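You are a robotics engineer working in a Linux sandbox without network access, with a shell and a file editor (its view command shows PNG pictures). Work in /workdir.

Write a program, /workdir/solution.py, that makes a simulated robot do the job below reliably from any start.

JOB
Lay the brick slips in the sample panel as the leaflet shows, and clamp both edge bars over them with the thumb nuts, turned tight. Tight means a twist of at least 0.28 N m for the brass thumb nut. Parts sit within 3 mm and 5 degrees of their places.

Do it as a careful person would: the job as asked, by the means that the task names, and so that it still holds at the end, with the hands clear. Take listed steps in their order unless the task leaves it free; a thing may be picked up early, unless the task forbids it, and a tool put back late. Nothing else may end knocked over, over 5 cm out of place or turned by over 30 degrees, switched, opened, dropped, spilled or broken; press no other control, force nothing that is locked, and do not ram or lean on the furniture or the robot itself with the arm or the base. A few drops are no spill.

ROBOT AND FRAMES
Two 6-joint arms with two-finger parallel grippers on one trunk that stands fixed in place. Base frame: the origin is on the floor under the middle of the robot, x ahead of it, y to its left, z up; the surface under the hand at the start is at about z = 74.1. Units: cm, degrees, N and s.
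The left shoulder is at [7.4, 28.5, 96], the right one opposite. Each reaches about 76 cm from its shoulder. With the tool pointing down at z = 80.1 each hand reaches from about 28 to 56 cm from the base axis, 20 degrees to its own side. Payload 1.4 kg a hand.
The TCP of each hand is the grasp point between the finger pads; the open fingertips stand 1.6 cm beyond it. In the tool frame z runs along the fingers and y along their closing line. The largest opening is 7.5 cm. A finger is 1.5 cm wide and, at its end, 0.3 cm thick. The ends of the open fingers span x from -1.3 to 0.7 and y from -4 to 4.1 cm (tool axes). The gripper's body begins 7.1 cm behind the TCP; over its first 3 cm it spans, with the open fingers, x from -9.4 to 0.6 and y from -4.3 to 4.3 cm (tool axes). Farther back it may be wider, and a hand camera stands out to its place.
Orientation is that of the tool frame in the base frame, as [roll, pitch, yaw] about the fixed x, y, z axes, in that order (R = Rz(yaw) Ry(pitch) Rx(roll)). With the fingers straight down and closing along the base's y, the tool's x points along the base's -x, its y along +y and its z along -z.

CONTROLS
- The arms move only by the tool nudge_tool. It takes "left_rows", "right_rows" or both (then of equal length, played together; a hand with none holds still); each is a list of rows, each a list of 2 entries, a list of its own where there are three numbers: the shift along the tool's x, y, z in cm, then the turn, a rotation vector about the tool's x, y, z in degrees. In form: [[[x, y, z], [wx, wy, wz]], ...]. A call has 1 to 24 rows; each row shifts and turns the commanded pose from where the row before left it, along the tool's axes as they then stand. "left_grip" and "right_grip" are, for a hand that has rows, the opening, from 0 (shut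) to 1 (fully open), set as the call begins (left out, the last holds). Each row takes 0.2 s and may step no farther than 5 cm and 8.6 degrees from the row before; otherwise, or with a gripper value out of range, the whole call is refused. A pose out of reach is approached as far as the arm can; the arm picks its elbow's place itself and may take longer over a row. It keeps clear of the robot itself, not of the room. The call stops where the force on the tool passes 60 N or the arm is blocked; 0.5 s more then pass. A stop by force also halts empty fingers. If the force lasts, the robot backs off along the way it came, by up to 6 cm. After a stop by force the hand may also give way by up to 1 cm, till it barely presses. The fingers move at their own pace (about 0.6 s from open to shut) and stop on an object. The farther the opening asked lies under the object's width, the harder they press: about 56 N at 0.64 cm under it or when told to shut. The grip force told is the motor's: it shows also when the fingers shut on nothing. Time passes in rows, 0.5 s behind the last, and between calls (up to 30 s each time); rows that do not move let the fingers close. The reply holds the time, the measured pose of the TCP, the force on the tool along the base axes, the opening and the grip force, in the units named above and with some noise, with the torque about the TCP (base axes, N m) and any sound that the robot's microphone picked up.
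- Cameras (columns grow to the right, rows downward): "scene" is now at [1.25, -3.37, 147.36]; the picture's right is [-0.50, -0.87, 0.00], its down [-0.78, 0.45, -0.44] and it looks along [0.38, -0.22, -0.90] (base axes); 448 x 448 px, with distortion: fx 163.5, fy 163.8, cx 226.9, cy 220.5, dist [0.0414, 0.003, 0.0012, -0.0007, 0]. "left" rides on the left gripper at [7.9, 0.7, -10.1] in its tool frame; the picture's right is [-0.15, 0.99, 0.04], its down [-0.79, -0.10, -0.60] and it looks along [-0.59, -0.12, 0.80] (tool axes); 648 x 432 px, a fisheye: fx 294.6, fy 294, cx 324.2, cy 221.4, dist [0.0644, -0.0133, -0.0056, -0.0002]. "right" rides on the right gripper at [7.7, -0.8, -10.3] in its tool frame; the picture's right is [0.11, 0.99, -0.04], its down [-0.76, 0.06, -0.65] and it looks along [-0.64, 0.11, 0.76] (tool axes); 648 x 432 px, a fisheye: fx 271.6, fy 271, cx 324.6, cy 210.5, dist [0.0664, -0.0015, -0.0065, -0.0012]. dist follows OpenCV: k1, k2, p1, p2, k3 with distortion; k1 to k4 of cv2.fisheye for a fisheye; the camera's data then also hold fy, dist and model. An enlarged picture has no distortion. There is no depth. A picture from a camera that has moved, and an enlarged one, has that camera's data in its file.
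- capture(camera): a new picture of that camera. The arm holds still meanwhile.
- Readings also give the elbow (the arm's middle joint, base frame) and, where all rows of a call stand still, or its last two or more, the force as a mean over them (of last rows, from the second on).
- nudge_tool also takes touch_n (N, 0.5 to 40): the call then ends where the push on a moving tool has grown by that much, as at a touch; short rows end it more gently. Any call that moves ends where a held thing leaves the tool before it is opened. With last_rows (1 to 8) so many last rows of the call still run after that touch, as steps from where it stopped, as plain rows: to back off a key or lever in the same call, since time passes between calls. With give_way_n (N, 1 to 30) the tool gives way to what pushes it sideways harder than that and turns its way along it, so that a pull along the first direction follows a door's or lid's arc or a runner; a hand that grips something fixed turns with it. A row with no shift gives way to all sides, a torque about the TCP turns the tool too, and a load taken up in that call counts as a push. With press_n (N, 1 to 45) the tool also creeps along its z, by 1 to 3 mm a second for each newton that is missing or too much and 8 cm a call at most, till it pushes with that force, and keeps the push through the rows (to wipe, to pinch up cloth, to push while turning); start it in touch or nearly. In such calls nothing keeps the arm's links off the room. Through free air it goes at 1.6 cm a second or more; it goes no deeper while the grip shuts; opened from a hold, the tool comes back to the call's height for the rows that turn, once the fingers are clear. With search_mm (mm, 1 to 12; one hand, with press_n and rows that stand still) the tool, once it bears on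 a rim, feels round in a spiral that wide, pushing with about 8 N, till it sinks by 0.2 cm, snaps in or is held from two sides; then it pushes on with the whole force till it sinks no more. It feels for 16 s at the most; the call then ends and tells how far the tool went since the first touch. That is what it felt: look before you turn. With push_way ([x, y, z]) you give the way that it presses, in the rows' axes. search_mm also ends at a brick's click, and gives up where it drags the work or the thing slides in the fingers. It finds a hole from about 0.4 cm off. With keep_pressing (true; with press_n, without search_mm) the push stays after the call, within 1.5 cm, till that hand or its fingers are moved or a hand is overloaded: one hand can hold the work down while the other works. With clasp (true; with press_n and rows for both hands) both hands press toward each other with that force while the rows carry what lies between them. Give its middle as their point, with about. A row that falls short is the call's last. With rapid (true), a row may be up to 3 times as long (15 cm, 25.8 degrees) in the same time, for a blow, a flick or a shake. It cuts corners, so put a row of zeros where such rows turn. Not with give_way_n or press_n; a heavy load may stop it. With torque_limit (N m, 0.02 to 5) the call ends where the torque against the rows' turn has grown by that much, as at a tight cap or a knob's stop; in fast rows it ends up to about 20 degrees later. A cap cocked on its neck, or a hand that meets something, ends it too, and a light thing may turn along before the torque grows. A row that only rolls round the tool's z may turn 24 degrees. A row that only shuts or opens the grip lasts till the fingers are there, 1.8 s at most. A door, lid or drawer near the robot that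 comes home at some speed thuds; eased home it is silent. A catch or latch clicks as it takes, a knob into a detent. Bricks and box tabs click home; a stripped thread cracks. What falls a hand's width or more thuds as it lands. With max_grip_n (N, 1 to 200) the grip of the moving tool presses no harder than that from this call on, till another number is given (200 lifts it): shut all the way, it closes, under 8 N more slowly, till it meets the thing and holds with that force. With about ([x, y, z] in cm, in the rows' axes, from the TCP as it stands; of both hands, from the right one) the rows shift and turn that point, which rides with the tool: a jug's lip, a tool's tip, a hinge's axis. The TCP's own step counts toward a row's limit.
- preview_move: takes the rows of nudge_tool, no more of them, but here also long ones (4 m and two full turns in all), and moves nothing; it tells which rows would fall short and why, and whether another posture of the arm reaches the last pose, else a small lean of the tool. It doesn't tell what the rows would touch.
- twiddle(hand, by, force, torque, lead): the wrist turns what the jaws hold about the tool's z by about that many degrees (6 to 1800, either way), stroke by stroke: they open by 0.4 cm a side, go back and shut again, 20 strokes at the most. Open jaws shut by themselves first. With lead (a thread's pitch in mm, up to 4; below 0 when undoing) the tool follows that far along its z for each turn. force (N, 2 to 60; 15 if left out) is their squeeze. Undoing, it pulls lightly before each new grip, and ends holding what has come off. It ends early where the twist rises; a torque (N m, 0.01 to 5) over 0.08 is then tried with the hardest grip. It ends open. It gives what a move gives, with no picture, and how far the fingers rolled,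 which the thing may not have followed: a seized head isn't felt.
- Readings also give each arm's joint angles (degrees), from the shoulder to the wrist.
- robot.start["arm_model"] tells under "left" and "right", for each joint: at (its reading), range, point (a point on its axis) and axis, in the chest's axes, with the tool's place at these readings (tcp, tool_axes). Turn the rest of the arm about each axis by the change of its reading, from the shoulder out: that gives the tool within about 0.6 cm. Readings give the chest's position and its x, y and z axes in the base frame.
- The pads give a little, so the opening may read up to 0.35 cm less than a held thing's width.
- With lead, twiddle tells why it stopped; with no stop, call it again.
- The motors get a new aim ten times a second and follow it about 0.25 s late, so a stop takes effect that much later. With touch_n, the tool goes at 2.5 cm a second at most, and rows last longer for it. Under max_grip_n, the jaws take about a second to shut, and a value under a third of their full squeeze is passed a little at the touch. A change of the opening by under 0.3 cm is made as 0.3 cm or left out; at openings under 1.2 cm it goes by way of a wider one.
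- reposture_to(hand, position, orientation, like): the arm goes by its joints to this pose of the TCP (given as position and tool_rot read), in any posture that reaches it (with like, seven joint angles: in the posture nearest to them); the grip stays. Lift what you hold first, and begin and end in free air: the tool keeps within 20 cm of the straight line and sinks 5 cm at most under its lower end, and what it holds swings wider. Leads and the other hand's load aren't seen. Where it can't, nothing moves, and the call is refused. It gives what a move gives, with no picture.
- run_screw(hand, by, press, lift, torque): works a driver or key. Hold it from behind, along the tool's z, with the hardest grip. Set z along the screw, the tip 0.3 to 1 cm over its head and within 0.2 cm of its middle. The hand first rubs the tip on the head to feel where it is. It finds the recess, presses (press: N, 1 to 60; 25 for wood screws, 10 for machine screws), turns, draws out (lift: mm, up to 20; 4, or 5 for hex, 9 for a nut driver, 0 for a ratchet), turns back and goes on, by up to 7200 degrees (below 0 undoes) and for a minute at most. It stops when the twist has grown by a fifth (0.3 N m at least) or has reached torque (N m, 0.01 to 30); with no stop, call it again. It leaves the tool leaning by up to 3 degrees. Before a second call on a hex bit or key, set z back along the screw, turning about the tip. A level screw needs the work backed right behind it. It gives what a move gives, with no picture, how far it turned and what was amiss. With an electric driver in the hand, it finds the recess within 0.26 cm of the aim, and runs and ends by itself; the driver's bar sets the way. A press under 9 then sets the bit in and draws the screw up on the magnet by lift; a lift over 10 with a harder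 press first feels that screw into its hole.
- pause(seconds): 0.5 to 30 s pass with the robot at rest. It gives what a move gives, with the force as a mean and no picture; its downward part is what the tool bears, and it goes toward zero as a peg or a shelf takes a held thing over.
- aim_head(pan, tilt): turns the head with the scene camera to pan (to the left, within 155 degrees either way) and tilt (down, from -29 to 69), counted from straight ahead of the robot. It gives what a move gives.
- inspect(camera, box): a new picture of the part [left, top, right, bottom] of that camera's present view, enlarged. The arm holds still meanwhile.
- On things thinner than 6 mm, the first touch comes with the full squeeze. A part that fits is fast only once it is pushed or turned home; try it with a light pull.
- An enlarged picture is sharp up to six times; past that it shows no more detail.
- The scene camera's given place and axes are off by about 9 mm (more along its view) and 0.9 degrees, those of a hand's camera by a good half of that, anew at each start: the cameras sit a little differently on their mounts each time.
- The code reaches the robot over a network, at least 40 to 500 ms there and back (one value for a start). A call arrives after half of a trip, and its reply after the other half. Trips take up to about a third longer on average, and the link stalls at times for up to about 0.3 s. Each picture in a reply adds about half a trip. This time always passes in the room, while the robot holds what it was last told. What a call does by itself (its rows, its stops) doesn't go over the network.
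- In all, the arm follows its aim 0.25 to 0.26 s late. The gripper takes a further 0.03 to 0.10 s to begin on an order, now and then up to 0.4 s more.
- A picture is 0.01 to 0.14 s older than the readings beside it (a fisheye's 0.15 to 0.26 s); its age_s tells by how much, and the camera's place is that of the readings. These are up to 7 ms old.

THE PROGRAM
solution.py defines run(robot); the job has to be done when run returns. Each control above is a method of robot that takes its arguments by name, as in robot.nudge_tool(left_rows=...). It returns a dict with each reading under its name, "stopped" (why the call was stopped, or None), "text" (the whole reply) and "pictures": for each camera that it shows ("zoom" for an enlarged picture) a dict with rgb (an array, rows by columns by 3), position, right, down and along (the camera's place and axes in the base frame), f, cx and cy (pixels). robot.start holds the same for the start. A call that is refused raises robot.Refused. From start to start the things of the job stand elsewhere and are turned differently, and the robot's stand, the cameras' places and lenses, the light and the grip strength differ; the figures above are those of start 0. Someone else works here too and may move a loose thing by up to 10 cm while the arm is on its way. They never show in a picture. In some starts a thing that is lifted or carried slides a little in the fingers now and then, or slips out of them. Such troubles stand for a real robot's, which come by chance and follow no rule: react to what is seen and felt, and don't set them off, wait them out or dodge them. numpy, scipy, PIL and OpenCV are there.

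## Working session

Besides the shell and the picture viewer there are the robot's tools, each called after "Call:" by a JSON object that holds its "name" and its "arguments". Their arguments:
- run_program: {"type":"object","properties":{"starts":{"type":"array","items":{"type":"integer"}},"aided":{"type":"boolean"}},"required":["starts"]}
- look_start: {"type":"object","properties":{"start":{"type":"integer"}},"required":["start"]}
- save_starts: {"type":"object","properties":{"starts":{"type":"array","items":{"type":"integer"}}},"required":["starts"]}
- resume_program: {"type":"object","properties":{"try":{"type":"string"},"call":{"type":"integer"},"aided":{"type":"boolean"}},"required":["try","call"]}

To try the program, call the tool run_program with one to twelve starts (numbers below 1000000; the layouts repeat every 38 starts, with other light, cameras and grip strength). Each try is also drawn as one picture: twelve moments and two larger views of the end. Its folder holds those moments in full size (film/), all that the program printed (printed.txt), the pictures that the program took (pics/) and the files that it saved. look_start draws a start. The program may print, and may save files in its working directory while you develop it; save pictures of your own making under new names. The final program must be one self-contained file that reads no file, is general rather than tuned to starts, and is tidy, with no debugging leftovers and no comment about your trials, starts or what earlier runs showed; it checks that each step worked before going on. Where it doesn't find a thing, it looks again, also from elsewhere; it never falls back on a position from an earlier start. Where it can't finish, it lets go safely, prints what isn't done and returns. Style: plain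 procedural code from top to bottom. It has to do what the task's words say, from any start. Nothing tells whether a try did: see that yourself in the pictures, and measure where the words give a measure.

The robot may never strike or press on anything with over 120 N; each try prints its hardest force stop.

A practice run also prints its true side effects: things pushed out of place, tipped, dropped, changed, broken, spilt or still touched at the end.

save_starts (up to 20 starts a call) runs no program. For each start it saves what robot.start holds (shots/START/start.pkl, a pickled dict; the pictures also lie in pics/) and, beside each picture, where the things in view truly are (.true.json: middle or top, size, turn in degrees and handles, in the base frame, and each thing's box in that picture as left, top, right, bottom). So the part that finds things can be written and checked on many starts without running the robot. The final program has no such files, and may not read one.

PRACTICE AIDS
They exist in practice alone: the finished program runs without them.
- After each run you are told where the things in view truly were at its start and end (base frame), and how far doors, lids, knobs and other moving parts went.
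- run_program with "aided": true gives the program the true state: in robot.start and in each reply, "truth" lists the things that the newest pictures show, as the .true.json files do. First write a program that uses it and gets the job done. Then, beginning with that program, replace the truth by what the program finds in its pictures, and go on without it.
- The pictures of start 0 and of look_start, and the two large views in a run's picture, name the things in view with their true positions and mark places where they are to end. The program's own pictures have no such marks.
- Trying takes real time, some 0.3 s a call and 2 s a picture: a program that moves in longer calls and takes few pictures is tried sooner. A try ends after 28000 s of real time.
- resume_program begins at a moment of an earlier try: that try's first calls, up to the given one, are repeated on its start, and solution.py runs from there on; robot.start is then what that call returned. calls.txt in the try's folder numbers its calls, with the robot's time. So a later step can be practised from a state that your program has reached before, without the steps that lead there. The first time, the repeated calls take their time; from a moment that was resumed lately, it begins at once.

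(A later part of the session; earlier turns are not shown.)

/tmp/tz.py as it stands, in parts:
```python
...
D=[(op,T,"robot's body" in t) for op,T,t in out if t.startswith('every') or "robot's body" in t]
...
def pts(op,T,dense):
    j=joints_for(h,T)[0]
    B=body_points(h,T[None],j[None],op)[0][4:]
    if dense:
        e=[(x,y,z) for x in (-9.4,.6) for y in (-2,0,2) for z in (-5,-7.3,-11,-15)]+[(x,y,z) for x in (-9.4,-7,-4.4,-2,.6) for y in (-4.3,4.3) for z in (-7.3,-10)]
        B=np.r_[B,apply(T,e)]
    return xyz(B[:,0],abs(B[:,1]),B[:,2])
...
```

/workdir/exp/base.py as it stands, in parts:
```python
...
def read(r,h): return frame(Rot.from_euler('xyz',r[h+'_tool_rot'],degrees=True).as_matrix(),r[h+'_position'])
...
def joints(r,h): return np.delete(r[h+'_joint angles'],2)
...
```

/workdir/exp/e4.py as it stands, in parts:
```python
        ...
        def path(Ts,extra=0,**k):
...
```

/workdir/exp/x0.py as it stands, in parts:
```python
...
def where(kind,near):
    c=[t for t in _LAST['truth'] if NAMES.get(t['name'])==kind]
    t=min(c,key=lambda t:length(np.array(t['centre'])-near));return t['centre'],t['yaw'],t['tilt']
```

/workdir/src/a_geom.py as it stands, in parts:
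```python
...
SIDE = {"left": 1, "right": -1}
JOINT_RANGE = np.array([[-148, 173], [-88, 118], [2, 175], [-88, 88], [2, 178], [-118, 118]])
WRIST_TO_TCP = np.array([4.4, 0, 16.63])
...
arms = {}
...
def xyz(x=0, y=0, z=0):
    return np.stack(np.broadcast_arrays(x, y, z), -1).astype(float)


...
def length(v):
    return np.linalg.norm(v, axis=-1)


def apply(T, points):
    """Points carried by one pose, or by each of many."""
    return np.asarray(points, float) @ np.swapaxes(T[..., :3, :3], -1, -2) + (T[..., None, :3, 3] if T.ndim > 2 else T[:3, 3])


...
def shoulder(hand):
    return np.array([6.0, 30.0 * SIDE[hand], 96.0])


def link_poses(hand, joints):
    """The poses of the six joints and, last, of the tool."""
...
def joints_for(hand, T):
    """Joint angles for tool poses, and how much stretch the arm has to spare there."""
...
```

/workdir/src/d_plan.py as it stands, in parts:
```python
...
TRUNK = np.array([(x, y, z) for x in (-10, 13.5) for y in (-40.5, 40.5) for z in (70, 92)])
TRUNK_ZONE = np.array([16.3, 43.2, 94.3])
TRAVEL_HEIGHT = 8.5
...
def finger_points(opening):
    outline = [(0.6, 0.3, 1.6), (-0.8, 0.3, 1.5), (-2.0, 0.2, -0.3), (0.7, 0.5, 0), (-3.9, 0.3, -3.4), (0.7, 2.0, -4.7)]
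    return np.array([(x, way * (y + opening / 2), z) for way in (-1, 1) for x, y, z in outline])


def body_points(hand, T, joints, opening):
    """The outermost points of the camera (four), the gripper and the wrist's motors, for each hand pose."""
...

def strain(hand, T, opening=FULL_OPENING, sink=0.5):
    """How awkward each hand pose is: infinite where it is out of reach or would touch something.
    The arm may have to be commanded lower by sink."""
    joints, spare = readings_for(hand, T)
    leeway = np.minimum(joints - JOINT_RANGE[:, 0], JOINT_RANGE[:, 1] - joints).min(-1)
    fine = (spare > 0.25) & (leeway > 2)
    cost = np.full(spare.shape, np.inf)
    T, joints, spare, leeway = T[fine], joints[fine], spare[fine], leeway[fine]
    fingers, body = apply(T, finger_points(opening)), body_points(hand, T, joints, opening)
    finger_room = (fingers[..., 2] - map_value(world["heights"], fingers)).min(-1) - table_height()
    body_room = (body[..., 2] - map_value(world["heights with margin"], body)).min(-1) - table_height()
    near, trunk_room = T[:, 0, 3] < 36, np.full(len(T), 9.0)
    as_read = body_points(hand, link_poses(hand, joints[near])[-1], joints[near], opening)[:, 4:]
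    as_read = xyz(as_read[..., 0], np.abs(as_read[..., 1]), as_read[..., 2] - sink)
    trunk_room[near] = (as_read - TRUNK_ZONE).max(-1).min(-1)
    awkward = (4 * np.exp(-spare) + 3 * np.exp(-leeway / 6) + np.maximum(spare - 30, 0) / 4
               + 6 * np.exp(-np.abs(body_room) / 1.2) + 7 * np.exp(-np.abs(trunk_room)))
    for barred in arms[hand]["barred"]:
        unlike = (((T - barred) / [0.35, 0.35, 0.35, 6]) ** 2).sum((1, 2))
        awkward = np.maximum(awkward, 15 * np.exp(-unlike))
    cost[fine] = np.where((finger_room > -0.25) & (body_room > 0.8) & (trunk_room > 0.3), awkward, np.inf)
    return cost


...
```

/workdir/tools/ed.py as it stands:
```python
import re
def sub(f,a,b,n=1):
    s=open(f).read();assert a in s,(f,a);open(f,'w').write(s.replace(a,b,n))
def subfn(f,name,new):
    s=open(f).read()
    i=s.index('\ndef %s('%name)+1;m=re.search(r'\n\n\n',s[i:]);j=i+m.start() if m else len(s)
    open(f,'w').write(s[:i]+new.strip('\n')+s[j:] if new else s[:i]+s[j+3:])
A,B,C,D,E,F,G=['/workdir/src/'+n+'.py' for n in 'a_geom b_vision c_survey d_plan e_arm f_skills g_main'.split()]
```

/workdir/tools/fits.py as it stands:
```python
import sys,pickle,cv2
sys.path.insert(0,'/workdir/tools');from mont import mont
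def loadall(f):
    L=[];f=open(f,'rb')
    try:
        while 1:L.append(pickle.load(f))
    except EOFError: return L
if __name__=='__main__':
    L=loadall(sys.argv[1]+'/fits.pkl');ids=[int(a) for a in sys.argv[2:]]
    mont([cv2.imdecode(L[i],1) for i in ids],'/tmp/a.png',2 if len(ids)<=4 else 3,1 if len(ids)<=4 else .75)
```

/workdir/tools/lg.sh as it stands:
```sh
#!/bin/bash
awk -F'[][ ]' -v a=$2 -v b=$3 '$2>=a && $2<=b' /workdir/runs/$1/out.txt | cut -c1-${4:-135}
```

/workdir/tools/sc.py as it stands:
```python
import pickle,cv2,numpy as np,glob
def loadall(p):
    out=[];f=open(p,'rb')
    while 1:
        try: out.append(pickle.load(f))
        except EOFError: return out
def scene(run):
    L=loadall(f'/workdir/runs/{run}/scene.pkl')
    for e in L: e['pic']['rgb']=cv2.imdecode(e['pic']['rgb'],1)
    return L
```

```bash
cd /workdir && cat >> /tmp/tz.py <<'E'
txt=[t for op,T,t in out if t.startswith('every') or "robot's body" in t]
P=np.array([pts(op,T,1) for op,T,_ in D]);r=(P-(16.3,45,94.8)).max(-1).min(-1)
J=np.array([joints_for(h,T)[0] for _,T,_ in D])
for i in np.where(bad&(r>.3))[0]:
    t=txt[i] if i<len(txt) else 'real'
    print(i,D[i][0],D[i][1][:3,3].round(1),J[i].round(),'%.1f'%r[i],re.findall(r'row \d:|short by [\d.]+ cm|no clear|another posture',t))
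E
python3 /tmp/tz.py | tail -54
```

```text
1 16.3 48 missed 49 [5.12 4.23 3.95 3.37 3.37] overcautious 263 of 719
0 7.5 [ 24.2 -12.7  77. ] [ 45.  12. 145.  19. 107. 102.] 0.4 ['row 2:', 'short by 2.0 cm', 'no clear']
20 7.5 [ 24.9 -23.2  77. ] [ 27.   9. 150.  14. 108.  40.] 1.6 ['row 2:', 'short by 4.2 cm', 'no clear']
66 7.5 [ 23.  -49.2  76.9] [-37.  12. 152.  -7. 107.  -4.] 2.4 ['row 2:', 'short by 4.0 cm', 'no clear']
71 7.5 [ 26.4 -46.8  76.9] [-28.  12. 154. -13. 103. -25.] 2.4 ['row 2:', 'short by 3.1 cm', 'no clear']
123 7.5 [ 21.3 -36.7  85. ] [-20. -18. 149.  38.  90. -12.] 2.0 ['row 2:', 'short by 1.4 cm', 'no clear']
140 7.5 [ 20.9 -38.9  82.6] [-15. -13. 155.  26. 106.  -3.] 1.6 ['row 2:', 'short by 0.7 cm', 'no clear']
141 7.5 [ 24.5 -34.5  77.1] [-13.   6. 153.  12.  97.  26.] 3.1 ['row 2:', 'short by 1.0 cm', 'no clear']
188 7.5 [ 26.  -31.5  77. ] [  3.   4. 156.   4. 100.   4.] 2.1 ['row 2:', 'short by 3.6 cm', 'no clear']
215 7.5 [ 24.7 -21.8  77. ] [ 29.  14. 144.  23. 109.  54.] 3.4 ['row 2:', 'short by 2.6 cm', 'no clear']
233 7.5 [ 20.8 -30.9  88.5] [ 18. -22. 146.  51. 113.  18.] 1.7 ['row 2:', 'short by 3.7 cm', 'no clear']
236 7.5 [ 26.8 -20.4  76.9] [ 12.   7. 158.  -8.  71.  -8.] 3.0 ['row 2:', 'short by 1.9 cm', 'no clear']
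250 7.5 [ 26.  -36.6  77. ] [ -9.   4. 159.  -1.  95. -27.] 1.7 ['row 2:', 'short by 3.3 cm', 'no clear']
273 7.5 [ 20.2 -22.5  77.1] [ 21.   0. 159.  12.  91.  33.] 0.8 ['row 2:', 'short by 1.4 cm', 'no clear']
282 7.5 [ 20.6 -48.6  76.8] [-65.  14. 147.   6.  67. -19.] 1.5 ['row 2:', 'short by 9.1 cm', 'no clear']
295 7.5 [ 21.1 -45.5  77. ] [-56.  12. 147.  12.  79.   8.] 0.3 ['row 2:', 'short by 3.4 cm', 'no clear']
296 7.5 [ 21.3 -47.2  77. ] [-42.   8. 152.   3. 104.  22.] 0.3 ['row 2:', 'short by 1.6 cm', 'no clear']
314 7.5 [ 26.9 -16.2  77. ] [ 38.   9. 151.   7. 111.  85.] 1.7 ['row 2:', 'short by 1.4 cm', 'no clear']
349 7.5 [ 25.8 -15.6  77.1] [ 31.  11. 148.   8.  94.  52.] 2.7 ['row 2:', 'short by 2.2 cm', 'no clear']
353 7.5 [ 24.8 -41.2  77. ] [-21.  10. 150.   7. 105.  10.] 3.9 ['row 2:', 'short by 1.7 cm', 'no clear']
369 7.5 [ 19.5 -39.4  80.8] [-25.  26. 127.  52. 105.  22.] 1.5 ['row 2:', 'short by 0.6 cm', 'no clear']
403 7.5 [ 23.3 -35.3  77. ] [-12.   2. 158.   8. 103.  29.] 1.5 ['row 2:', 'short by 3.0 cm', 'no clear']
441 0 [ 26.2 -21.   77. ] [ 34.  13. 147.  12. 109.  22.] 1.7 ['row 2:', 'short by 3.7 cm', 'no clear']
483 0 [ 26.6 -22.1  77. ] [ 18.   5. 156.  -1.  87.   1.] 2.4 ['row 2:', 'short by 2.7 cm', 'no clear']
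505 0 [ 23.8 -42.9  77. ] [-28.  12. 146.  12. 101.   2.] 4.2 ['row 2:', 'short by 1.0 cm', 'no clear']
510 0 [ 25.5 -48.1  77. ] [-32.  17. 143.   4. 106.  -7.] 5.1 ['row 2:', 'short by 1.2 cm', 'no clear']
522 0 [ 22.3 -37.3  86.2] [-31. -17. 146.  39.  81.  -5.] 1.1 ['row 2:', 'short by 1.7 cm', 'no clear']
646 0 [ 25.8 -40.9  77. ] [-32.   6. 155.  -2.  84.  -4.] 0.8 ['row 2:', 'short by 4.0 cm', 'no clear']
657 0 [ 23.1 -33.9  77.1] [ -3.   2. 159.   8.  96. -18.] 0.7 ['row 2:', 'short by 3.8 cm', 'no clear']
664 0 [ 27.  -34.4  76.3] [-31.  13. 154.  -2.  63.  -4.] 0.7 ['row 2:', 'short by 3.7 cm', 'no clear']
735 0 [ 27.2 -41.3  78.5] [-38.   9. 146.  11.  71. -16.] 1.4 ['row 2:', 'short by 2.8 cm', 'no clear']
769 0 [ 26.8 -37.1  77. ] [ -6.   8. 154.   0. 107.  -3.] 3.4 ['row 2:', 'short by 2.5 cm', 'no clear']
778 0 [ 22.9 -39.7  77.1] [-37.   9. 151.  12.  81.  -5.] 0.4 ['row 2:', 'short by 4.0 cm', 'no clear']
780 0 [ 16.3 -48.8  77.1] [-66.   9. 150.   9.  89.  18.] 0.3 ['row 2:', 'short by 4.0 cm', 'no clear']
796 0 [ 21.5 -37.   90.3] [-20. -36. 147.  46.  98.  16.] 1.6 ['row 2:', 'short by 3.2 cm', 'no clear']
805 0 [ 25.7 -39.2  77. ] [-24.   4. 158.  -3.  90.  -7.] 0.9 ['row 2:', 'short by 4.2 cm', 'no clear']
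824 0 [ 24.9 -21.4  77. ] [ 35.  16. 143.  20. 111.  33.] 2.0 ['row 2:', 'short by 3.9 cm', 'no clear']
843 0 [ 21.1 -25.   86.6] [  5. -16. 145.  45.  75. -11.] 2.3 ['row 2:', 'short by 1.7 cm', 'no clear']
857 0 [ 17.  -40.4  84.1] [-26.   8. 136.  52.  97. -36.] 0.6 []
858 0 [ 17.5 -41.3  85.2] [-36.  19. 124.  69.  84. -71.] 1.4 []
859 0 [ 16.4 -43.5  86.6] [-32.  15. 126.  69.  96. -73.] 0.6 []
968 0 [ 17. -30.  86.] [-11.   6. 137.  64.  72. -49.] 0.9 []
970 0 [ 17.2 -36.   86. ] [-26.  12. 131.  68.  79. -62.] 1.2 []
972 0 [ 17.2 -40.   86. ] [-34.  16. 126.  70.  83. -69.] 1.2 []
974 0 [ 17.2 -43.   86. ] [-39.  19. 121.  72.  86. -74.] 1.2 []
978 0 [ 17. -30.  83.] [-11.  12. 139.  56.  72. -49.] 0.9 []
980 0 [ 17.2 -36.   83. ] [-26.  17. 134.  60.  79. -62.] 1.2 []
982 0 [ 17.2 -40.   83. ] [-34.  20. 128.  63.  83. -69.] 1.2 []
984 0 [ 17.2 -43.   83. ] [-39.  24. 124.  65.  86. -74.] 1.2 []
988 0 [ 16.8 -30.   80. ] [-11.  18. 142.  47.  72. -49.] 0.7 []
990 0 [ 17. -36.  80.] [-26.  22. 136.  53.  79. -62.] 0.9 []
992 0 [ 17. -40.  80.] [-34.  25. 130.  56.  83. -69.] 0.9 []
994 0 [ 17. -43.  80.] [-39.  28. 126.  58.  86. -74.] 0.9 []
998 0 [ 18.2 -30.   77. ] [-10.  27. 139.  41.  71. -48.] 2.2 []
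```

```bash
cd /workdir && cat > /tmp/tz2.py <<'E'
exec(open('/workdir/tools/sv.py').read())
mount,out=pickle.load(open('/workdir/runs/037_start9/probe.pkl','rb'))
h='right';arms[h]=dict(mount=mount);D=pickle.load(open('/tmp/D.pkl','rb'))
bad=np.array([d[2] for d in D]);J=np.array([joints_for(h,T)[0] for _,T,_ in D]);TT=np.array([d[1] for d in D]);OP=np.array([d[0] for d in D])
P=np.array([body_points(h,T[None],j[None],op)[0] for (op,T,_),j in zip(D,J)]);P[...,1]=abs(P[...,1])
r=(P[:,4:]-(16.3,45,94.8)).max(-1).min(-1);rc=(P[:,:4]-(15.1,42.1,92.8)).max(-1).min(-1)
E
cat > /tmp/tz3.py <<'E'
exec(open('/tmp/tz2.py').read())
m=bad&(r>.3)
for i in np.where(m&(rc>0))[0]: print(i,OP[i],TT[i][:3,3],J[i].round(),r[i].round(1),rc[i].round(1))
print('ok cases',np.sort(rc[~bad&(r>.3)])[:40])
E
python3 /tmp/tz3.py
```

```text
233 7.5 [ 20.85 -30.88  88.47] [ 18. -22. 146.  51. 113.  18.] 1.7 2.3
369 7.5 [ 19.52 -39.4   80.85] [-25.  26. 127.  52. 105.  22.] 1.5 1.7
522 0.0 [ 22.28 -37.33  86.16] [-31. -17. 146.  39.  81.  -5.] 1.8 0.3
796 0.0 [ 21.48 -37.04  90.34] [-20. -36. 147.  46.  98.  16.] 1.6 2.4
843 0.0 [ 21.12 -25.02  86.56] [  5. -16. 145.  45.  75. -11.] 2.5 1.1
854 0.0 [ 17.31 -42.61  85.35] [-57.  19. 122.  69.  95.  68.] 0.8 9.4
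856 0.0 [ 16.98 -43.17  86.03] [-45.  12. 126.  65. 108.  65.] 0.8 7.3
857 0.0 [ 17.05 -40.43  84.09] [-26.   8. 136.  52.  97. -36.] 0.6 3.1
858 0.0 [ 17.52 -41.31  85.24] [-36.  19. 124.  69.  84. -71.] 1.4 8.0
859 0.0 [ 16.35 -43.5   86.61] [-32.  15. 126.  69.  96. -73.] 0.6 9.3
968 0.0 [ 17. -30.  86.] [-11.   6. 137.  64.  72. -49.] 0.9 1.1
970 0.0 [ 17.25 -36.    86.  ] [-26.  12. 131.  68.  79. -62.] 1.2 2.7
972 0.0 [ 17.25 -40.    86.  ] [-34.  16. 126.  70.  83. -69.] 1.2 6.7
974 0.0 [ 17.25 -43.    86.  ] [-39.  19. 121.  72.  86. -74.] 1.2 9.7
980 0.0 [ 17.25 -36.    83.  ] [-26.  17. 134.  60.  79. -62.] 1.2 2.7
982 0.0 [ 17.25 -40.    83.  ] [-34.  20. 128.  63.  83. -69.] 1.2 6.7
984 0.0 [ 17.25 -43.    83.  ] [-39.  24. 124.  65.  86. -74.] 1.2 9.7
990 0.0 [ 17. -36.  80.] [-26.  22. 136.  53.  79. -62.] 0.9 2.7
992 0.0 [ 17. -40.  80.] [-34.  25. 130.  56.  83. -69.] 0.9 6.7
994 0.0 [ 17. -43.  80.] [-39.  28. 126.  58.  86. -74.] 0.9 9.7
ok cases [-5.84 -5.49 -5.23 -5.2  -5.13 -4.26 -4.21 -4.04 -4.03 -4.01 -4.01 -4.   -3.93 -3.85 -3.8  -3.68 -3.54 -3.53 -3.45 -3.44 -3.37 -3.3  -3.25 -3.2  -3.11 -3.03 -3.   -2.95
 -2.95 -2.94 -2.77 -2.76 -2.75 -2.62 -2.6  -2.6  -2.56 -2.56 -2.53 -2.52]
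```

```bash
cd /workdir && cat > /tmp/tz3.py <<'E'
exec(open('/tmp/tz2.py').read())
F=np.array([apply(T,finger_points(op)) for op,T,_ in D]);F[...,1]=abs(F[...,1])
for Y in (43.2,44,45,46):
    r=(np.concatenate([P[:,4:],F],1)-(16.3,Y,94.8)).max(-1).min(-1)
    ok=(r>.3)&(rc>0)&(J[:,1]>-12)
    print(Y,'allowed good',(ok&~bad).sum(),'allowed bad',(ok&bad).sum())
    if Y>=45:
      for i in np.where(bad&ok)[0]: print(i,OP[i],TT[i][:3,3],J[i].round(),r[i].round(1),rc[i].round(1))
rf=(F-(16.3,45,94.8)).max(-1).min(-1);print('good finger',np.sort(rf[~bad])[:30])
print([(i,r[i].round(1)) for i in range(851,863)])
E
python3 /tmp/tz3.py
```

```text
43.2 allowed good 350 allowed bad 2
44 allowed good 333 allowed bad 0
45 allowed good 308 allowed bad 0
46 allowed good 286 allowed bad 0
good finger [-6.   -5.26 -5.26 -5.26 -5.19 -4.7  -4.68 -3.84 -3.45 -3.4  -3.26 -3.24 -3.19 -3.07 -3.06 -2.93 -2.87 -2.65 -2.65 -2.42 -2.4  -2.34 -2.33 -2.25 -2.19 -2.19 -2.11 -1.95
 -1.9  -1.81]
[(851, np.float64(-1.2)), (852, np.float64(1.6)), (853, np.float64(1.4)), (854, np.float64(-0.2)), (855, np.float64(-0.4)), (856, np.float64(-0.5)), (857, np.float64(-0.4)), (858, np.float64(0.0)), (859, np.float64(-1.3)), (860, np.float64(-1.6)), (861, np.float64(-1.3)), (862, np.float64(-1.8))]
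```

```bash
cd /workdir && cat > /tmp/tz3.py <<'E'
exec(open('/tmp/tz2.py').read())
F=np.array([apply(T,finger_points(op)) for op,T,_ in D]);F[...,1]=abs(F[...,1])
for Z0 in (70,77,78,79,80,81):
  for Y in (44,45,):
    Q=np.concatenate([P[:,4:],F],1)
    r=np.maximum((Q-(16.3,Y,94.8)).max(-1),Z0-Q[...,2]).min(-1)
    ok=(r>.3)&(rc>0)&(J[:,1]>-12)
    print(Z0,Y,'allowed good',(ok&~bad).sum(),'allowed bad',(ok&bad).sum(),np.sort(r[~bad])[[0,3,10,30]])
for i in range(851,863): print(i,OP[i],TT[i][:3,3],J[i].round(),r[i].round(1),rc[i].round(1))
E
python3 /tmp/tz3.py
```

```text
70 44 allowed good 333 allowed bad 0 [-6.   -4.68 -3.24 -1.9 ]
70 45 allowed good 308 allowed bad 0 [-6.   -5.26 -3.26 -2.15]
77 44 allowed good 334 allowed bad 0 [-6.   -4.68 -3.24 -1.9 ]
77 45 allowed good 309 allowed bad 0 [-6.   -5.26 -3.26 -2.15]
78 44 allowed good 337 allowed bad 0 [-6.   -4.68 -3.24 -1.9 ]
78 45 allowed good 310 allowed bad 0 [-6.   -5.26 -3.26 -2.15]
79 44 allowed good 337 allowed bad 0 [-6.   -4.68 -3.24 -1.9 ]
79 45 allowed good 310 allowed bad 0 [-6.   -5.26 -3.26 -2.15]
80 44 allowed good 337 allowed bad 0 [-6.   -4.68 -3.24 -1.9 ]
80 45 allowed good 310 allowed bad 0 [-6.   -5.26 -3.26 -2.11]
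81 44 allowed good 341 allowed bad 5 [-6.   -4.68 -3.24 -1.9 ]
81 45 allowed good 314 allowed bad 4 [-6.   -5.26 -3.26 -2.11]
851 0.0 [ 17.93 -42.3   80.28] [-60.  19. 134.  46.  87.  51.] -1.2 5.8
852 0.0 [ 22.03 -15.83  77.05] [ 19.   9. 158.  10.  76. 101.] 1.6 3.6
853 0.0 [ 19.25 -49.    80.21] [ -31.   16.  140.   37.  109. -107.] 2.2 14.1
854 0.0 [ 17.31 -42.61  85.35] [-57.  19. 122.  69.  95.  68.] -0.2 9.4
855 0.0 [ 16.95 -43.25  86.26] [-44.  16. 123.  65. 106.  41.] -0.4 4.0
856 0.0 [ 16.98 -43.17  86.03] [-45.  12. 126.  65. 108.  65.] -0.5 7.3
857 0.0 [ 17.05 -40.43  84.09] [-26.   8. 136.  52.  97. -36.] -0.4 3.1
858 0.0 [ 17.52 -41.31  85.24] [-36.  19. 124.  69.  84. -71.] 0.0 8.0
859 0.0 [ 16.35 -43.5   86.61] [-32.  15. 126.  69.  96. -73.] -1.3 9.3
860 5.446666666666665 [ 18.28 -42.7   83.47] [-56.  16. 128.  53.  85.  22.] -1.3 2.8
861 5.446666666666665 [ 18.73 -42.84  85.91] [-54.  12. 126.  58.  86.  20.] -0.8 5.0
862 5.446666666666665 [ 17.8  -43.35  85.25] [-58.  13. 126.  57.  85.  21.] -1.7 4.4
```

```bash
cd /workdir && python3 - <<'E'
import sys;sys.path.insert(0,'tools')
from ed import *
sub(A,"[-88, 118], [2, 175]","[-14, 118], [2, 175]")
sub(D,"TRUNK_ZONE = np.array([16.3, 43.2, 94.3])","TRUNK_ZONE, TRUNK_ZONE_FLOOR = np.array([16.3, 45, 94.3]), 79")
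sub(D,"""    as_read = body_points(hand, link_poses(hand, joints[near])[-1], joints[near], opening)[:, 4:]
    as_read = xyz(as_read[..., 0], np.abs(as_read[..., 1]), as_read[..., 2] - sink)
    trunk_room[near] = (as_read - TRUNK_ZONE).max(-1).min(-1)
""","""    trunk_room[near] = room_to_trunk(hand, joints[near], opening, sink)
""")
sub(D,"def strain(",'''def room_to_trunk(hand, joints, opening, sink):
    """How far the hand, as its joints read, stays out of the zone round the trunk."""
    T = link_poses(hand, joints)[-1]
    points = np.concatenate([body_points(hand, T, joints, opening)[:, 4:], apply(T, finger_points(opening))], 1)
    points = xyz(points[..., 0], np.abs(points[..., 1]), points[..., 2] - sink)
    return np.maximum((points - TRUNK_ZONE).max(-1), TRUNK_ZONE_FLOOR - sink - points[..., 2]).min(-1)


def strain(''')
sub(D,"""        awkward = np.maximum(awkward, 15 * np.exp(-unlike))""","""        awkward = np.where(unlike < 0.4, np.inf, np.maximum(awkward, 15 * np.exp(-unlike)))""")
E
(python3 tools/simplan.py $(seq 0 18) > /tmp/s1.txt 2>&1 &) ; python3 tools/simplan.py $(seq 19 37) > /tmp/s2.txt 2>&1; sleep 20; cat /tmp/s1.txt /tmp/s2.txt
```

```text
0  Y:R-1,R2, R:R0,s7,R0, H:R1,L2,d8/2,R-1,d12/5,R5, E:R-2,R8, T:R-2,R5, 4s
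1  Y:R-2,L-1, R:R1,R2, H:L-2,L1,d11/3,R-2,d11/5,R1, E:R-3,L-1, T:s7,R-3,s10,L-3, 6s
2  Y:R-1,L1, R:R0,s8,R1, H:R6,L8,d12/6,L3,d11/7,R2, E:R-3,L4, T:R-2,s6,L-2, 10s
3  Y:R-1,L-1, R:R0,L1, H:L-2,R-0,R7,R11, E:R-1,d12/8,d11/4,R6, T:R-3,L-3, 12s
4  Y:R-1,R2, R:R0,R1, H:L-1,R1,R2,R7, E:R4,d12/7,d12/4,L0, T:R-2,R6, 4s
5  Y:R-1,L-1, R:R-0,L2, H:L-2,R-2,R1,d12/6,L6, E:d3/4,L-1,d12/7,d11/3,R-3, T:R-3,s6,L-3, 7s
6  Y:R-1,L2, R:R0,d11/5,R2, H:L-1,R2,d12/6,d8/2,R-2,d12/7,R10, E:R-2,s17,L-2, T:R0,s8,L-1, 10s
7  Y:R-1,L-0, R:R0,s7,R1, H:L-2,L4,d12/4,R-0,d11/7,d8/3,R-1, E:R-3,R6, T:R-3,s7,L-3, 11s
8  Y:R-1,R2, R:R1,R6, H:L-1,L1,R6,d12/6,R4, E:R-3,L-2, T:s6,L-3,s7,R-3, 11s
9  Y:R-1,L1, R:R0,R2, H:L-2,R-2,R2,L2, E:d12/10,d12/6,d8/2,L-3,ROOMSTUCK no edge bar can be reached 11s
10  Y:R-1,L1, R:R0,L4, H:R-2,L1,L8,d11/3,R-2, E:R1,s18,L-2, T:R-3,s7,L-2, 9s
11  Y:R-1,L-1, R:R0,R4, H:L-2,R4,d12/5,R2,d12/7,d11/4,L2, E:R-3,L-3, T:s6,L-3,s7,R-3, 16s
12  Y:R-1,R2, R:R0,s14,R7, H:L-2,R3,R7,L8, E:R-3,R5, T:s7,R-3,s15,L1, 13s
13  Y:R-1,ROOMs14,d12/6,d11/3,R2, R:L1,s8,R1, H:L-2,L-2,R-2,R0, E:R-3,d12/10,d12/6,d5/2,L-3, T:L-3,s4,R-3, 10s
14  Y:R-1,L-1, R:R-0,L3, H:R-2,L-2,L-2,R-0, E:R-2,L-1, T:L-3,R-2, 7s
15  Y:R-1,L0, R:R-0,R0, H:L-1,L0,R3,d12/8,d12/4,R0, E:R-3,L-2, T:R2,s6,L-3, 9s
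16  Y:L-1,s9,R1, R:R1,R2, H:L-2,R-2,L-2,d8/2,R-2, E:d12/6,d12/3,R1,d12/10,d8/6,d8/2,L-3, T:R-3,s5,L-3, 10s
17  Y:R-1,d3/10,d5/10,L5, R:R-0,L4, H:L-2,L-1,R0,R4, E:R1,d12/10,d12/6,L12, T:s6,L-3,s6,R-3, 10s
18  Y:R-1,L-1, R:R0,L2, H:L-2,R-1,L0,R6, E:L-1,R1, T:R-3,s6,L-3, 9s
19  Y:R-1,L1, R:R1,R2, H:L-1,R3,L4,d8/3,R-1, E:R-3,R4, T:s5,R-3,s7,L-3, 7s
20  Y:R-1,L-1, R:R1,d2/1,R1, H:R0,L3,R7,d11/3,L-1, E:d12/4,R-0,d12/7,d11/5,d5/2,L-3, T:R-2,R4, 13s
21  Y:R-1,L-1, R:L0,R1, H:R-2,R-1,L3,d8/2,L-1, E:L-3,R-3, T:R-3,s6,L-3, 6s
22  Y:R-1,L0, R:R0,R6, H:L-2,R-2,L2,R6, E:R-3,L1, T:s5,L-3,s8,R-3, 9s
23  Y:R-1,R2, R:L2,R7, H:R-2,L1,L3,d11/3,R-1, E:d5/6,L0,d12/9,d11/5,R-3, T:R-3,R4, 9s
24  Y:R-1,R2, R:R-0,s7,R1, H:R-1,L6,R8,d12/5,R6, E:R-2,s19,L-2, T:R-3,s12,R3, 11s
25  Y:R-1,L1, R:R0,R1, H:L-2,R-1,L7,d12/4,R-1, E:R-3,R5, T:R-1,s8,L-3, 12s
26  Y:L-1,L8, R:R0,R2, H:L-1,R-1,L5,R5, E:R-3,L-3, T:s7,R-3,s18,L-3, 6s
27  Y:R-1,L-0, R:R0,R0, H:L-2,L-0,R2,R2, E:d12/5,R6,d12/8,L0, T:R-3,L-1, 11s
28  Y:R-1,d8/2,L0, R:R0,R1, H:L-2,R1,R6,d11/3,R4, E:R-2,d12/8,d12/5,d11/3,R4, T:R-2,s6,L-3, 12s
29  Y:R-1,L-0, R:R0,R8, H:L-1,R6,d8/2,L2,d12/5,d5/2,R-2, E:R-3,L2, T:s7,R-3,s8,L-3, 14s
30  Y:L-1,d2/9,R3, R:R0,R0, H:L-2,R-2,R3,d12/5,d5/2,R4, E:L1,d8/2,s5,R-2, T:R-3,R6, 7s
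31  Y:R-1,L-1, R:R0,s9,R3, H:L-2,R-2,L-0,d12/3,R-2, E:L-3,R-3, T:R-2,s7,L-3, 5s
32  Y:R-1,L2, R:R0,L5, H:R-2,R-2,L-1,L3, E:d12/7,d8/3,R-3,d12/11,d11/7,d8/2,L-3, T:s5,R-3,s10,L-3, 13s
33  Y:R-1,L1, R:R-0,L2, H:R-2,L4,d3/2,R-1,d12/12,d8/6,d11/3,s14,R7, E:R-3,L4, T:s6,R-3,s14,L-1, 14s
34  Y:R-1,L-1, R:R-0,L1, H:L-2,R-2,L0,R3, E:d12/6,L-0,ROOMSTUCK no edge bar can be reached 7s
35  Y:R-1,L0, R:R0,L3, H:L-2,R1,d8/2,L4,d12/5,R1, E:R-3,R6, T:s6,R-3,s7,L-3, 8s
36  Y:R-1,L2, R:R0,R0, H:L-2,R4,L5,R7, E:R-3,R5, T:L-1,s7,R-3, 7s
37  Y:R-1,L-1, R:R0,R0, H:L-1,R0,R2,d11/4,L-0, E:R8,d12/6,R7, T:R-3,R4, 8s
```

```bash
cd /workdir && tools/lg.sh 038_start6 305 335 170; tools/lg.sh 038_start6 465 477 170
```

```text
[306 t585]   move [ 0.66 -0.25  0.86 -0.8  -1.47 -0.59] lead [0.2  0.44 0.25] [0.3, 0.1, -2.2]
[306 t585]   DRAWN [0.19 0.16 0.  ]
[307 t585]    fit#214 fit_panel 0.76 [-0.   -0.01  0.07  0.2   0.02  0.15]
[307 t585]    fit#215 fit_part 0.81 [-0.05  0.06 -0.01 -0.01  0.03 -0.11]
[307 t585]    fit#216 fit_part 0.53 [-0.33 -0.06 -0.01  0.   -0.01  0.01]
[307 t585]    fit#217 fit_part 0.52 [-0.33 -0.06 -0.02 -0.   -0.03 -0.18]
[307 t585]    fit#218 fit_part 0.34 [-0.22 -0.37 -0.01 -0.01  0.    0.03]
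[307 t585]    fit#219 fit_part 0.34 [-0.27  0.23  0.01  0.03  0.01  0.09]
[307 t585] SEATED right 7 26 [-0.05  0.06 -0.01 -0.01  0.03 -0.11] true [-0.13 -0.01  0.07  0.  ]
[307 t585] ADVANCE half slip
[308 t591]   travel right 1 [ 64.66 -66.79  82.79] [-35.  68.  48.  13.  91.  58.]
[309 t591]    fit#220 fit_part 0.81 [ 0.   -0.16 -0.2  -0.06 -0.02 -0.51]
[310 t593]   move [ 0.02 -0.26  0.07  0.19  0.07 -0.31] lead [ 0.05 -0.2   0.08] [0.9, -1.0, 1.5]
[311 t594]   move [-0.26  0.09 -0.58  0.22  0.6  -0.06] lead [-0.2  -0.1  -0.51] [-7.0, 5.6, 3.0]
[315 t605]   move [ 0.15  0.19  0.01 -0.02 -0.01  0.19] lead [ 0.15 -0.45  0.59] [2.1, -1.8, -3.0]
[315 t605]   DRAWN [-11.84   1.66  -0.  ]
[316 t605]    fit#221 fit_part 0.05 [ 0.55 -0.99  0.13 -0.02 -0.02  1.23]
[316 t605]    fit#222 fit_part 0.06 [3.87 0.17 0.67 0.01 0.07 0.14]
[316 t605]    fit#223 fit_part 0.03 [-5.67 -0.33  1.66  0.41  0.06 41.47]
[316 t605]    fit#224 fit_part 0.04 [ 0.53 -0.83  0.19 -0.01 -0.01  1.2 ]
[316 t605] TROUBLE in slide the half slip is not where it was
[316 t605] TROUBLE in seat_one the half slip is not where it was
[317 t607]   move [ 0.1  -0.01  0.18 -0.15 -0.16  0.08] lead [ 0.23 -0.49  0.77] [-0.2, 1.0, -3.1]
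[318 t608]   move [-0.  -0.   0.2  0.   0.   0. ] lead [ 0.23 -0.49  0.8 ] [0.6, 0.6, -2.3]
[320 t616]   travel right 2 [  1.49 -55.61  97.6 ] [-101.    2.  102.   74.   93.   -1.]
[324 t616] SURVEY [0, 1, 2, 3, 4, 7] [ 37.99 -27.34  75.35] [('h', [75.6, -9.0]), ('h', [65.3, -67.0]), ('e', [23.0, -18.0]), ('e', [29.7, 9.7]), ('t', [60.1, -21.3]), ('
[324 t616] ADVANCE half slip
[326 t630]   travel right 2 [ 63.83 -66.79  82.79] [-35.  66.  55.   9.  91.  58.]
[327 t630]    fit#225 fit_part 0.82 [-0.12 -0.21 -0.17 -0.1   0.01 -0.4 ]
[328 t632]   move [ 0.25 -0.43  0.62 -0.59 -0.76 -0.12] lead [ 0.46 -0.1   0.63] [-4.7, 1.8, 1.8]
[329 t633]   move [-0.3   0.06 -0.52  0.35  0.47  0.02] lead [ 0.15 -0.02  0.06] [-11.5, 8.3, 3.8]
[333 t644]   move [-0.17  0.33  0.05  0.45  0.61  0.07] lead [ 0.37 -0.12  0.62] [0.1, -0.4, -3.9]
[333 t644]   DRAWN [-12.06   1.56  -0.  ]
[334 t644]    fit#226 fit_part 0.04 [-0.04 -0.89  0.18 -0.02 -0.02 -4.15]
[334 t644]    fit#227 fit_part 0.03 [-4.81 -1.83  1.38  0.21  0.1  40.55]
[334 t644]    fit#228 fit_part 0.02 [-3.81 -1.14  1.83  0.06 -0.1  42.01]
[334 t644]    fit#229 fit_part 0.05 [-0.01 -0.86  0.2  -0.02 -0.02 -3.37]
[334 t644] TROUBLE in slide the half slip is not where it was
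[334 t644] TROUBLE in seat_one the half slip is not where it was
[335 t646]   move [ 0.    0.07 -0.05  0.13  0.14  0.08] lead [ 0.31 -0.13  0.54] [0.1, 0.7, -1.9]
[465 t905]   move [-0.06  0.05 -0.42 -0.    0.05  0.1 ] lead [-0.14  0.03 -0.47] [-0.7, -1.4, 1.7]
[467 t908]   move [ 0.23  0.15  0.45  0.57 -0.46 -0.05] lead [0.08 0.37 0.39] [2.0, 2.0, -4.0]
[467 t908] SETDOWN right 6 [41.  0.]
[467 t908] ADVANCE half slip
[468 t915]   travel right 1 [73.73 -9.55 82.46] [ 26.  78.  42.  -2. 116. -62.]
[469 t915]    fit#280 fit_part 0.68 [ 0.16  0.08 -0.26 -0.16 -0.3  -0.31]
[470 t917]   move [-0.09  0.03  0.    0.12  0.02  0.  ] lead [-0.05 -0.04  0.01] [-12.2, -4.7, 5.1]
[471 t919]   move [-0.29 -0.11 -0.74 -0.62  1.1  -0.06] lead [-0.3  -0.27 -0.73] [2.6, 0.6, 0.3]
[475 t928]   move [-0.3  -0.48 -0.84 -1.04  1.62 -0.56] lead [-0.22 -0.14 -0.4 ] [4.0, 2.0, -4.1]
[475 t928]   DRAWN [-7.9  -2.32 -0.  ]
[476 t928]    fit#281 fit_part 0.05 [-0.77  0.52 -0.37  0.05  0.    1.18]
[476 t928]    fit#282 fit_part 0.03 [-3.03  2.1  -0.91  0.03 -0.08  1.83]
[476 t928]    fit#283 fit_part 0.07 [-3.33  1.03 -1.51  0.24  0.32 -7.34]
[476 t928]    fit#284 fit_part 0.04 [-0.42  0.16 -0.08  0.02 -0.01  0.99]
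[476 t928] TROUBLE in slide the half slip is not where it was
[476 t928] TROUBLE in seat_one the half slip is not where it was
[477 t930]   move [ 0.08  0.04  0.08  0.09 -0.11  0.08] lead [-0.15 -0.09 -0.33] [2.9, 2.3, -3.2]
```

```bash
cd /workdir && cat > /tmp/sl.py <<'E'
exec(open('/workdir/tools/sv.py').read())
import re
for f in sorted(glob.glob('/workdir/runs/*/out.txt')):
    L=open(f).read().split('\n');tr=None
    for i,l in enumerate(L):
        if ' travel ' in l: tr=l;dr=None;fits=[]
        if 'DRAWN' in l: dr=l;fits=[]
        if 'fit#' in l and tr: fits.append(l)
        if ('SLID' in l or 'TROUBLE in slide' in l) and 'arrive' not in l:
            h=tr.split()[3];a=re.findall(r'\[([^]]*)\]',tr)
            if len(a)<3: continue
            j=np.array(a[2].split(),float);T=link_poses(h,j)[-1]
            print(f.split('/')[-2],a[0].split()[0],h[0],'down in tool',(-T[2,:3]).round(2),'r%.0f'%length((T[:3,3]-shoulder(h))[:2]),dr and dr.split('DRAWN')[1],fits[0].split('fit_part')[-1][:28] if fits else '',l.split('] ')[1][:32])
E
python3 /tmp/sl.py
```

```text
033_start2 262 l down in tool [0.47 0.17 0.86] r58 None  0.82 [-0.34  0.53  0.19  0. SLID left half slip 10 [-9.53  5
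033_start2 298 r down in tool [0.34 0.61 0.72] r66 None  0.84 [ 0.24 -0.02 -0.05 -0. SLID right half slip 10 [-10.76 
033_start2 335 l down in tool [ 0.26 -0.74  0.62] r69 None  0.79 [ 0.05  0.46 -0.05  0. SLID left half slip 10 [-8.92  8
033_start3 339 r down in tool [-0.07 -0.2   0.98] r18 None  0.69 [ 0.01  0.11 -0.12 -0. SLID right edge bar 10 [ 1.25 11
033_start7 231 r down in tool [0.46 0.44 0.77] r63 None  0.82 [ 0.68 -0.01  0.11  0. SLID right half slip 10 [-11.74 
033_start7 240 r down in tool [0.14 0.19 0.97] r55 None  0.85 [-0.06 -0.29 -0.24  0. SLID right half slip 9 [-7.96  0
033_start7 273 r down in tool [0.4  0.22 0.89] r53 None  0.70 [ 0.73 -0.02 -0.05  0. SLID right half slip 9 [  2.29 -
033_start7 282 r down in tool [0.35 0.33 0.88] r58 None  0.76 [-0.11 -0.   -0.17  0. SLID right half slip 9 [-11.   0
033_start8 246 r down in tool [ 0.03 -0.75  0.66] r70 None  0.83 [-0.49 -0.33 -0.08 -0. SLID right half slip 9 [-11.41  
036_start13 105 r down in tool [-0.19  0.09  0.98] r17 None  0.85 [-0.16 -0.11 -0.02 -0. SLID right yellow slip 9 [ -0. -
036_start13 114 r down in tool [0.05 0.01 1.  ] r23 None  0.76 [-0.05 -0.02 -0.17 -0. SLID right yellow slip 9 [-0.84 
036_start13 404 r down in tool [-0.09 -0.23  0.97] r33 None  0.70 [-0.09  0.08 -0.02 -0. SLID right edge bar 10 [ 0. 12. 
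036_start13 418 l down in tool [-0.21 -0.09  0.97] r28 None  0.80 [-0.08 -0.15 -0.27  0. SLID left edge bar 11 [ 0. 12.  
036_start13 427 l down in tool [-0.21  0.01  0.98] r20 None  0.74 [-0.06  0.14  0.03 -0. SLID left edge bar 9 [4.05 2.94 
036_start17 94 l down in tool [-0.14  0.19  0.97] r16 None  0.86 [ 0.31  0.06 -0.12 -0. SLID left yellow slip 10 [ 4.89 
036_start17 359 r down in tool [-0.11 -0.22  0.97] r27 None  0.72 [ 0.03  0.1  -0.18  0. SLID right edge bar 9 [ 2.6 -1.5
036_start2 248 l down in tool [0.53 0.06 0.85] r58 None  0.77 [ 0.47 -0.66 -0.09 -0. SLID left half slip 10 [-7.61  2
036_start2 282 l down in tool [ 0.45 -0.65  0.62] r69 None  0.78 [-0.12 -0.56 -0.21 -0. SLID left half slip 9 [-8.03  8.
036_start2 327 r down in tool [ 0.34 -0.59  0.73] r65 None  0.67 [-0.03 -0.49 -0.01  0. SLID right half slip 10 [-10.94 
036_start26 444 r down in tool [0.33 0.64 0.69] r68 None  0.83 [ 0.21 -0.13  0.42  0. TROUBLE in slide the thumb nut i
036_start26 462 r down in tool [0.59 0.4  0.7 ] r66 None  0.11 [ 0.98 -0.43  0.35 -0. TROUBLE in slide the thumb nut i
036_start26 473 r down in tool [0.58 0.39 0.72] r66 None  0.11 [ 1.01 -0.39  0.45 -0. TROUBLE in slide the thumb nut i
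036_start26 484 r down in tool [ 0.63 -0.32  0.71] r66 None  0.02 [ 0.97 -0.38  0.39 -0. TROUBLE in slide the thumb nut i
036_start26 495 r down in tool [0.32 0.62 0.72] r66 None  0.22 [ 0.89 -0.23  0.03 -0. TROUBLE in slide the thumb nut i
036_start26 506 r down in tool [0.58 0.39 0.72] r66 None  0.13 [ 1.07 -0.47  0.39 -0. TROUBLE in slide the thumb nut i
036_start33 246 r down in tool [0.09 0.24 0.97] r55 None  0.75 [-0.28 -0.27 -0.44  0. SLID right half slip 10 [-3.72 -
036_start33 294 r down in tool [ 0.22 -0.43  0.88] r62 None  0.79 [-0.07 -0.29 -0.28 -0. SLID right half slip 10 [ -0. -1
036_start33 304 r down in tool [0.43 0.22 0.87] r58 None  0.80 [ 0.09  0.11 -0.24 -0. SLID right half slip 10 [-4.7  -
036_start33 510 r down in tool [0.36 0.58 0.73] r67 None  0.74 [-0.05 -0.12 -0.11 -0. TROUBLE in slide the thumb nut i
036_start33 528 r down in tool [0.48 0.45 0.75] r64 None  0.23 [ 0.23  0.12 -0.03  0. TROUBLE in slide the thumb nut i
036_start7 367 r down in tool [0.56 0.31 0.77] r62 None  0.80 [-0.13 -0.48 -0.08 -0. SLID right half slip 10 [-11.74 
036_start7 376 r down in tool [0.13 0.19 0.97] r54 None  0.84 [ 0.02  0.07 -0.01 -0. SLID right half slip 9 [-4.76  1
036_start7 412 r down in tool [0.42 0.23 0.88] r52 None  0.67 [-0.36 -0.24 -0.16  0. SLID right half slip 9 [  3.4  -
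036_start7 421 r down in tool [0.35 0.32 0.88] r59 None  0.77 [ 0.13  0.12 -0.54 -0. SLID right half slip 9 [-11.   0
036_start9 570 r down in tool [-0.19 -0.22  0.96] r22 None  0.81 [-0.13 -0.28 -0.2  -0. SLID right edge bar 10 [ 1.25 11
036_start9 579 r down in tool [-0.22 -0.16  0.96] r34 None  0.77 [-0.02 -0.04 -0.19  0. SLID right edge bar 9 [0.52 4.97
036_start9 593 l down in tool [-0.25  0.13  0.96] r27 None  0.70 [-0.17 -0.02 -0.43  0. SLID left edge bar 11 [2.5  4.33
038_start16 371 r down in tool [0.43 0.31 0.85] r57  [-7.59 -0.73  0.  ]  0.77 [ 0.1   0.13  0.4  -0. SLID right half slip 10 [-7.96 -
038_start16 417 r down in tool [-0.22  0.14  0.97] r17  [ -0.67 -11.82   0.  ]  0.74 [ 0.21 -0.14  0.21  0. SLID right edge bar 10 [ -0. -12
038_start16 426 r down in tool [-0.2   0.12  0.97] r16  [ -0.48 -11.93   0.  ]  0.74 [ 0.06  0.16  0.26  0. SLID right edge bar 9 [ -0. -12.
038_start16 462 l down in tool [-0.04  0.53  0.85] r26  [-0.38 13.    0.  ]  0.73 [-0.18  0.04  0.15  0. SLID left edge bar 11 [ 0. 12.  
038_start16 472 l down in tool [-0.13 -0.52  0.85] r17  [1.46 8.33 0.  ]  0.12 [-1.13  0.52 -0.23  0. TROUBLE in slide the edge bar is
038_start16 522 l down in tool [-0.25  0.16  0.95] r15  [ 7.6  10.09  0.  ]  0.74 [-0.18 -0.3   0.1   0. SLID left edge bar 10 [7.05 9.71
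038_start32 401 r down in tool [0.04 0.51 0.86] r14  [ -0.42 -12.03   0.  ]  0.63 [ 0.07 -0.16  0.1  -0. SLID right edge bar 10 [ -0. -12
038_start33 310 r down in tool [0.09 0.24 0.97] r55  [-3.46 -4.26  0.  ]  0.77 [-0.12  0.09  0.21 -0. SLID right half slip 10 [-3.72 -
038_start33 376 r down in tool [-0.03 -0.5   0.86] r62  [  0.65 -12.61   0.  ]  0.81 [ 0.01  0.04  0.16 -0. SLID right half slip 10 [ -0. -1
038_start33 387 r down in tool [0.36 0.32 0.87] r58  [ 0.2 -3.9  0. ]  0.80 [-0.08  0.03  0.16 -0. SLID right half slip 11 [-0.62 -
038_start33 396 r down in tool [0.38 0.33 0.87] r58  [ -4.66 -10.44   0.  ]  0.82 [-0.25  0.11  0.13 -0. SLID right half slip 9 [-5.5  -9
038_start34 411 r down in tool [-0.36  0.32  0.87] r14  [ -0.16 -12.32   0.  ]  0.85 [ 0.03  0.    0.12 -0. SLID right edge bar 10 [ -0. -12
038_start6 166 r down in tool [-0.02  0.03  1.  ] r19  [  0.01 -10.88  -0.  ]  0.83 [ 0.31  0.02  0.02 -0. SLID right red slip 9 [ -0. -11.
038_start6 175 r down in tool [0.03 0.07 1.  ] r27  [-0.66 -0.94 -0.  ]  0.86 [ 0.22 -0.09  0.04  0. SLID right red slip 9 [-0.75 -1.
038_start6 308 r down in tool [ 0.42 -0.65  0.63] r68  [-11.84   1.66  -0.  ]  0.05 [ 0.55 -0.99  0.13 -0. TROUBLE in slide the half slip i
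038_start6 326 r down in tool [ 0.42 -0.64  0.64] r67  [-12.06   1.56  -0.  ]  0.04 [-0.04 -0.89  0.18 -0. TROUBLE in slide the half slip i
038_start6 344 r down in tool [0.34 0.69 0.65] r67  [-11.49   2.94  -0.  ]  0.08 [ 2.28 -2.93  0.53 -0. TROUBLE in slide the half slip i
038_start6 362 r down in tool [ 0.24 -0.64  0.73] r67  [-10.7    5.03   0.  ]  0.81 [ 0.1   0.09  0.06 -0. SLID right half slip 10 [-10.96 
038_start6 371 r down in tool [ 0.51 -0.08  0.86] r55  [-4.66  1.09  0.  ]  0.81 [-0.12 -0.12  0.11 -0. SLID right half slip 9 [-4.89  1
038_start6 468 r down in tool [0.23 0.88 0.42] r70  [-7.9  -2.32 -0.  ]  0.05 [-0.77  0.52 -0.37  0. TROUBLE in slide the half slip i
038_start6 488 r down in tool [-0.02  0.77  0.64] r68  [-11.9    1.07  -0.  ]  0.03 [ 0.4  -3.56  0.34 -0. TROUBLE in slide the half slip i
038_start6 507 r down in tool [-0.02  0.77  0.63] r68  [-10.18   3.76  -0.  ]  0.04 [-0.63 -3.86  0.23 -0. TROUBLE in slide the half slip i
038_start6 526 r down in tool [0.53 0.57 0.63] r68  [-7.56  2.02 -0.  ]  0.02 [ 1.   -1.12  0.01  0. TROUBLE in slide the half slip i
```

```bash
cd /workdir && sed -n '311,316p;365,370p' runs/038_start6/calls.txt | cut -c1-250; grep -n -i "half" runs/038_start6/printed.txt | head; python3 tools/fits.py runs/038_start6 220 221 280 281
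```

```text
311 594.5 s nudge_tool
312 596.1 s nudge_tool
313 601.4 s nudge_tool
314 603.0 s nudge_tool
315 605.0 s nudge_tool
316 605.3 s capture
365 710.8 s nudge_tool
366 712.4 s nudge_tool
367 717.6 s nudge_tool
368 719.2 s nudge_tool
369 721.2 s nudge_tool
370 721.5 s capture
1:A step failed: the half slip is not where it was.
2:A step failed: the half slip is not where it was.
3:A step failed: the half slip is not where it was.
6:A step failed: the half slip is not where it was.
7:A step failed: the half slip is not where it was.
8:A step failed: the half slip is not where it was.
9:A step failed: the half slip is not where it was.
11:Not done: 1 x half slip, 2 x edge bar, 2 x thumb nut
```

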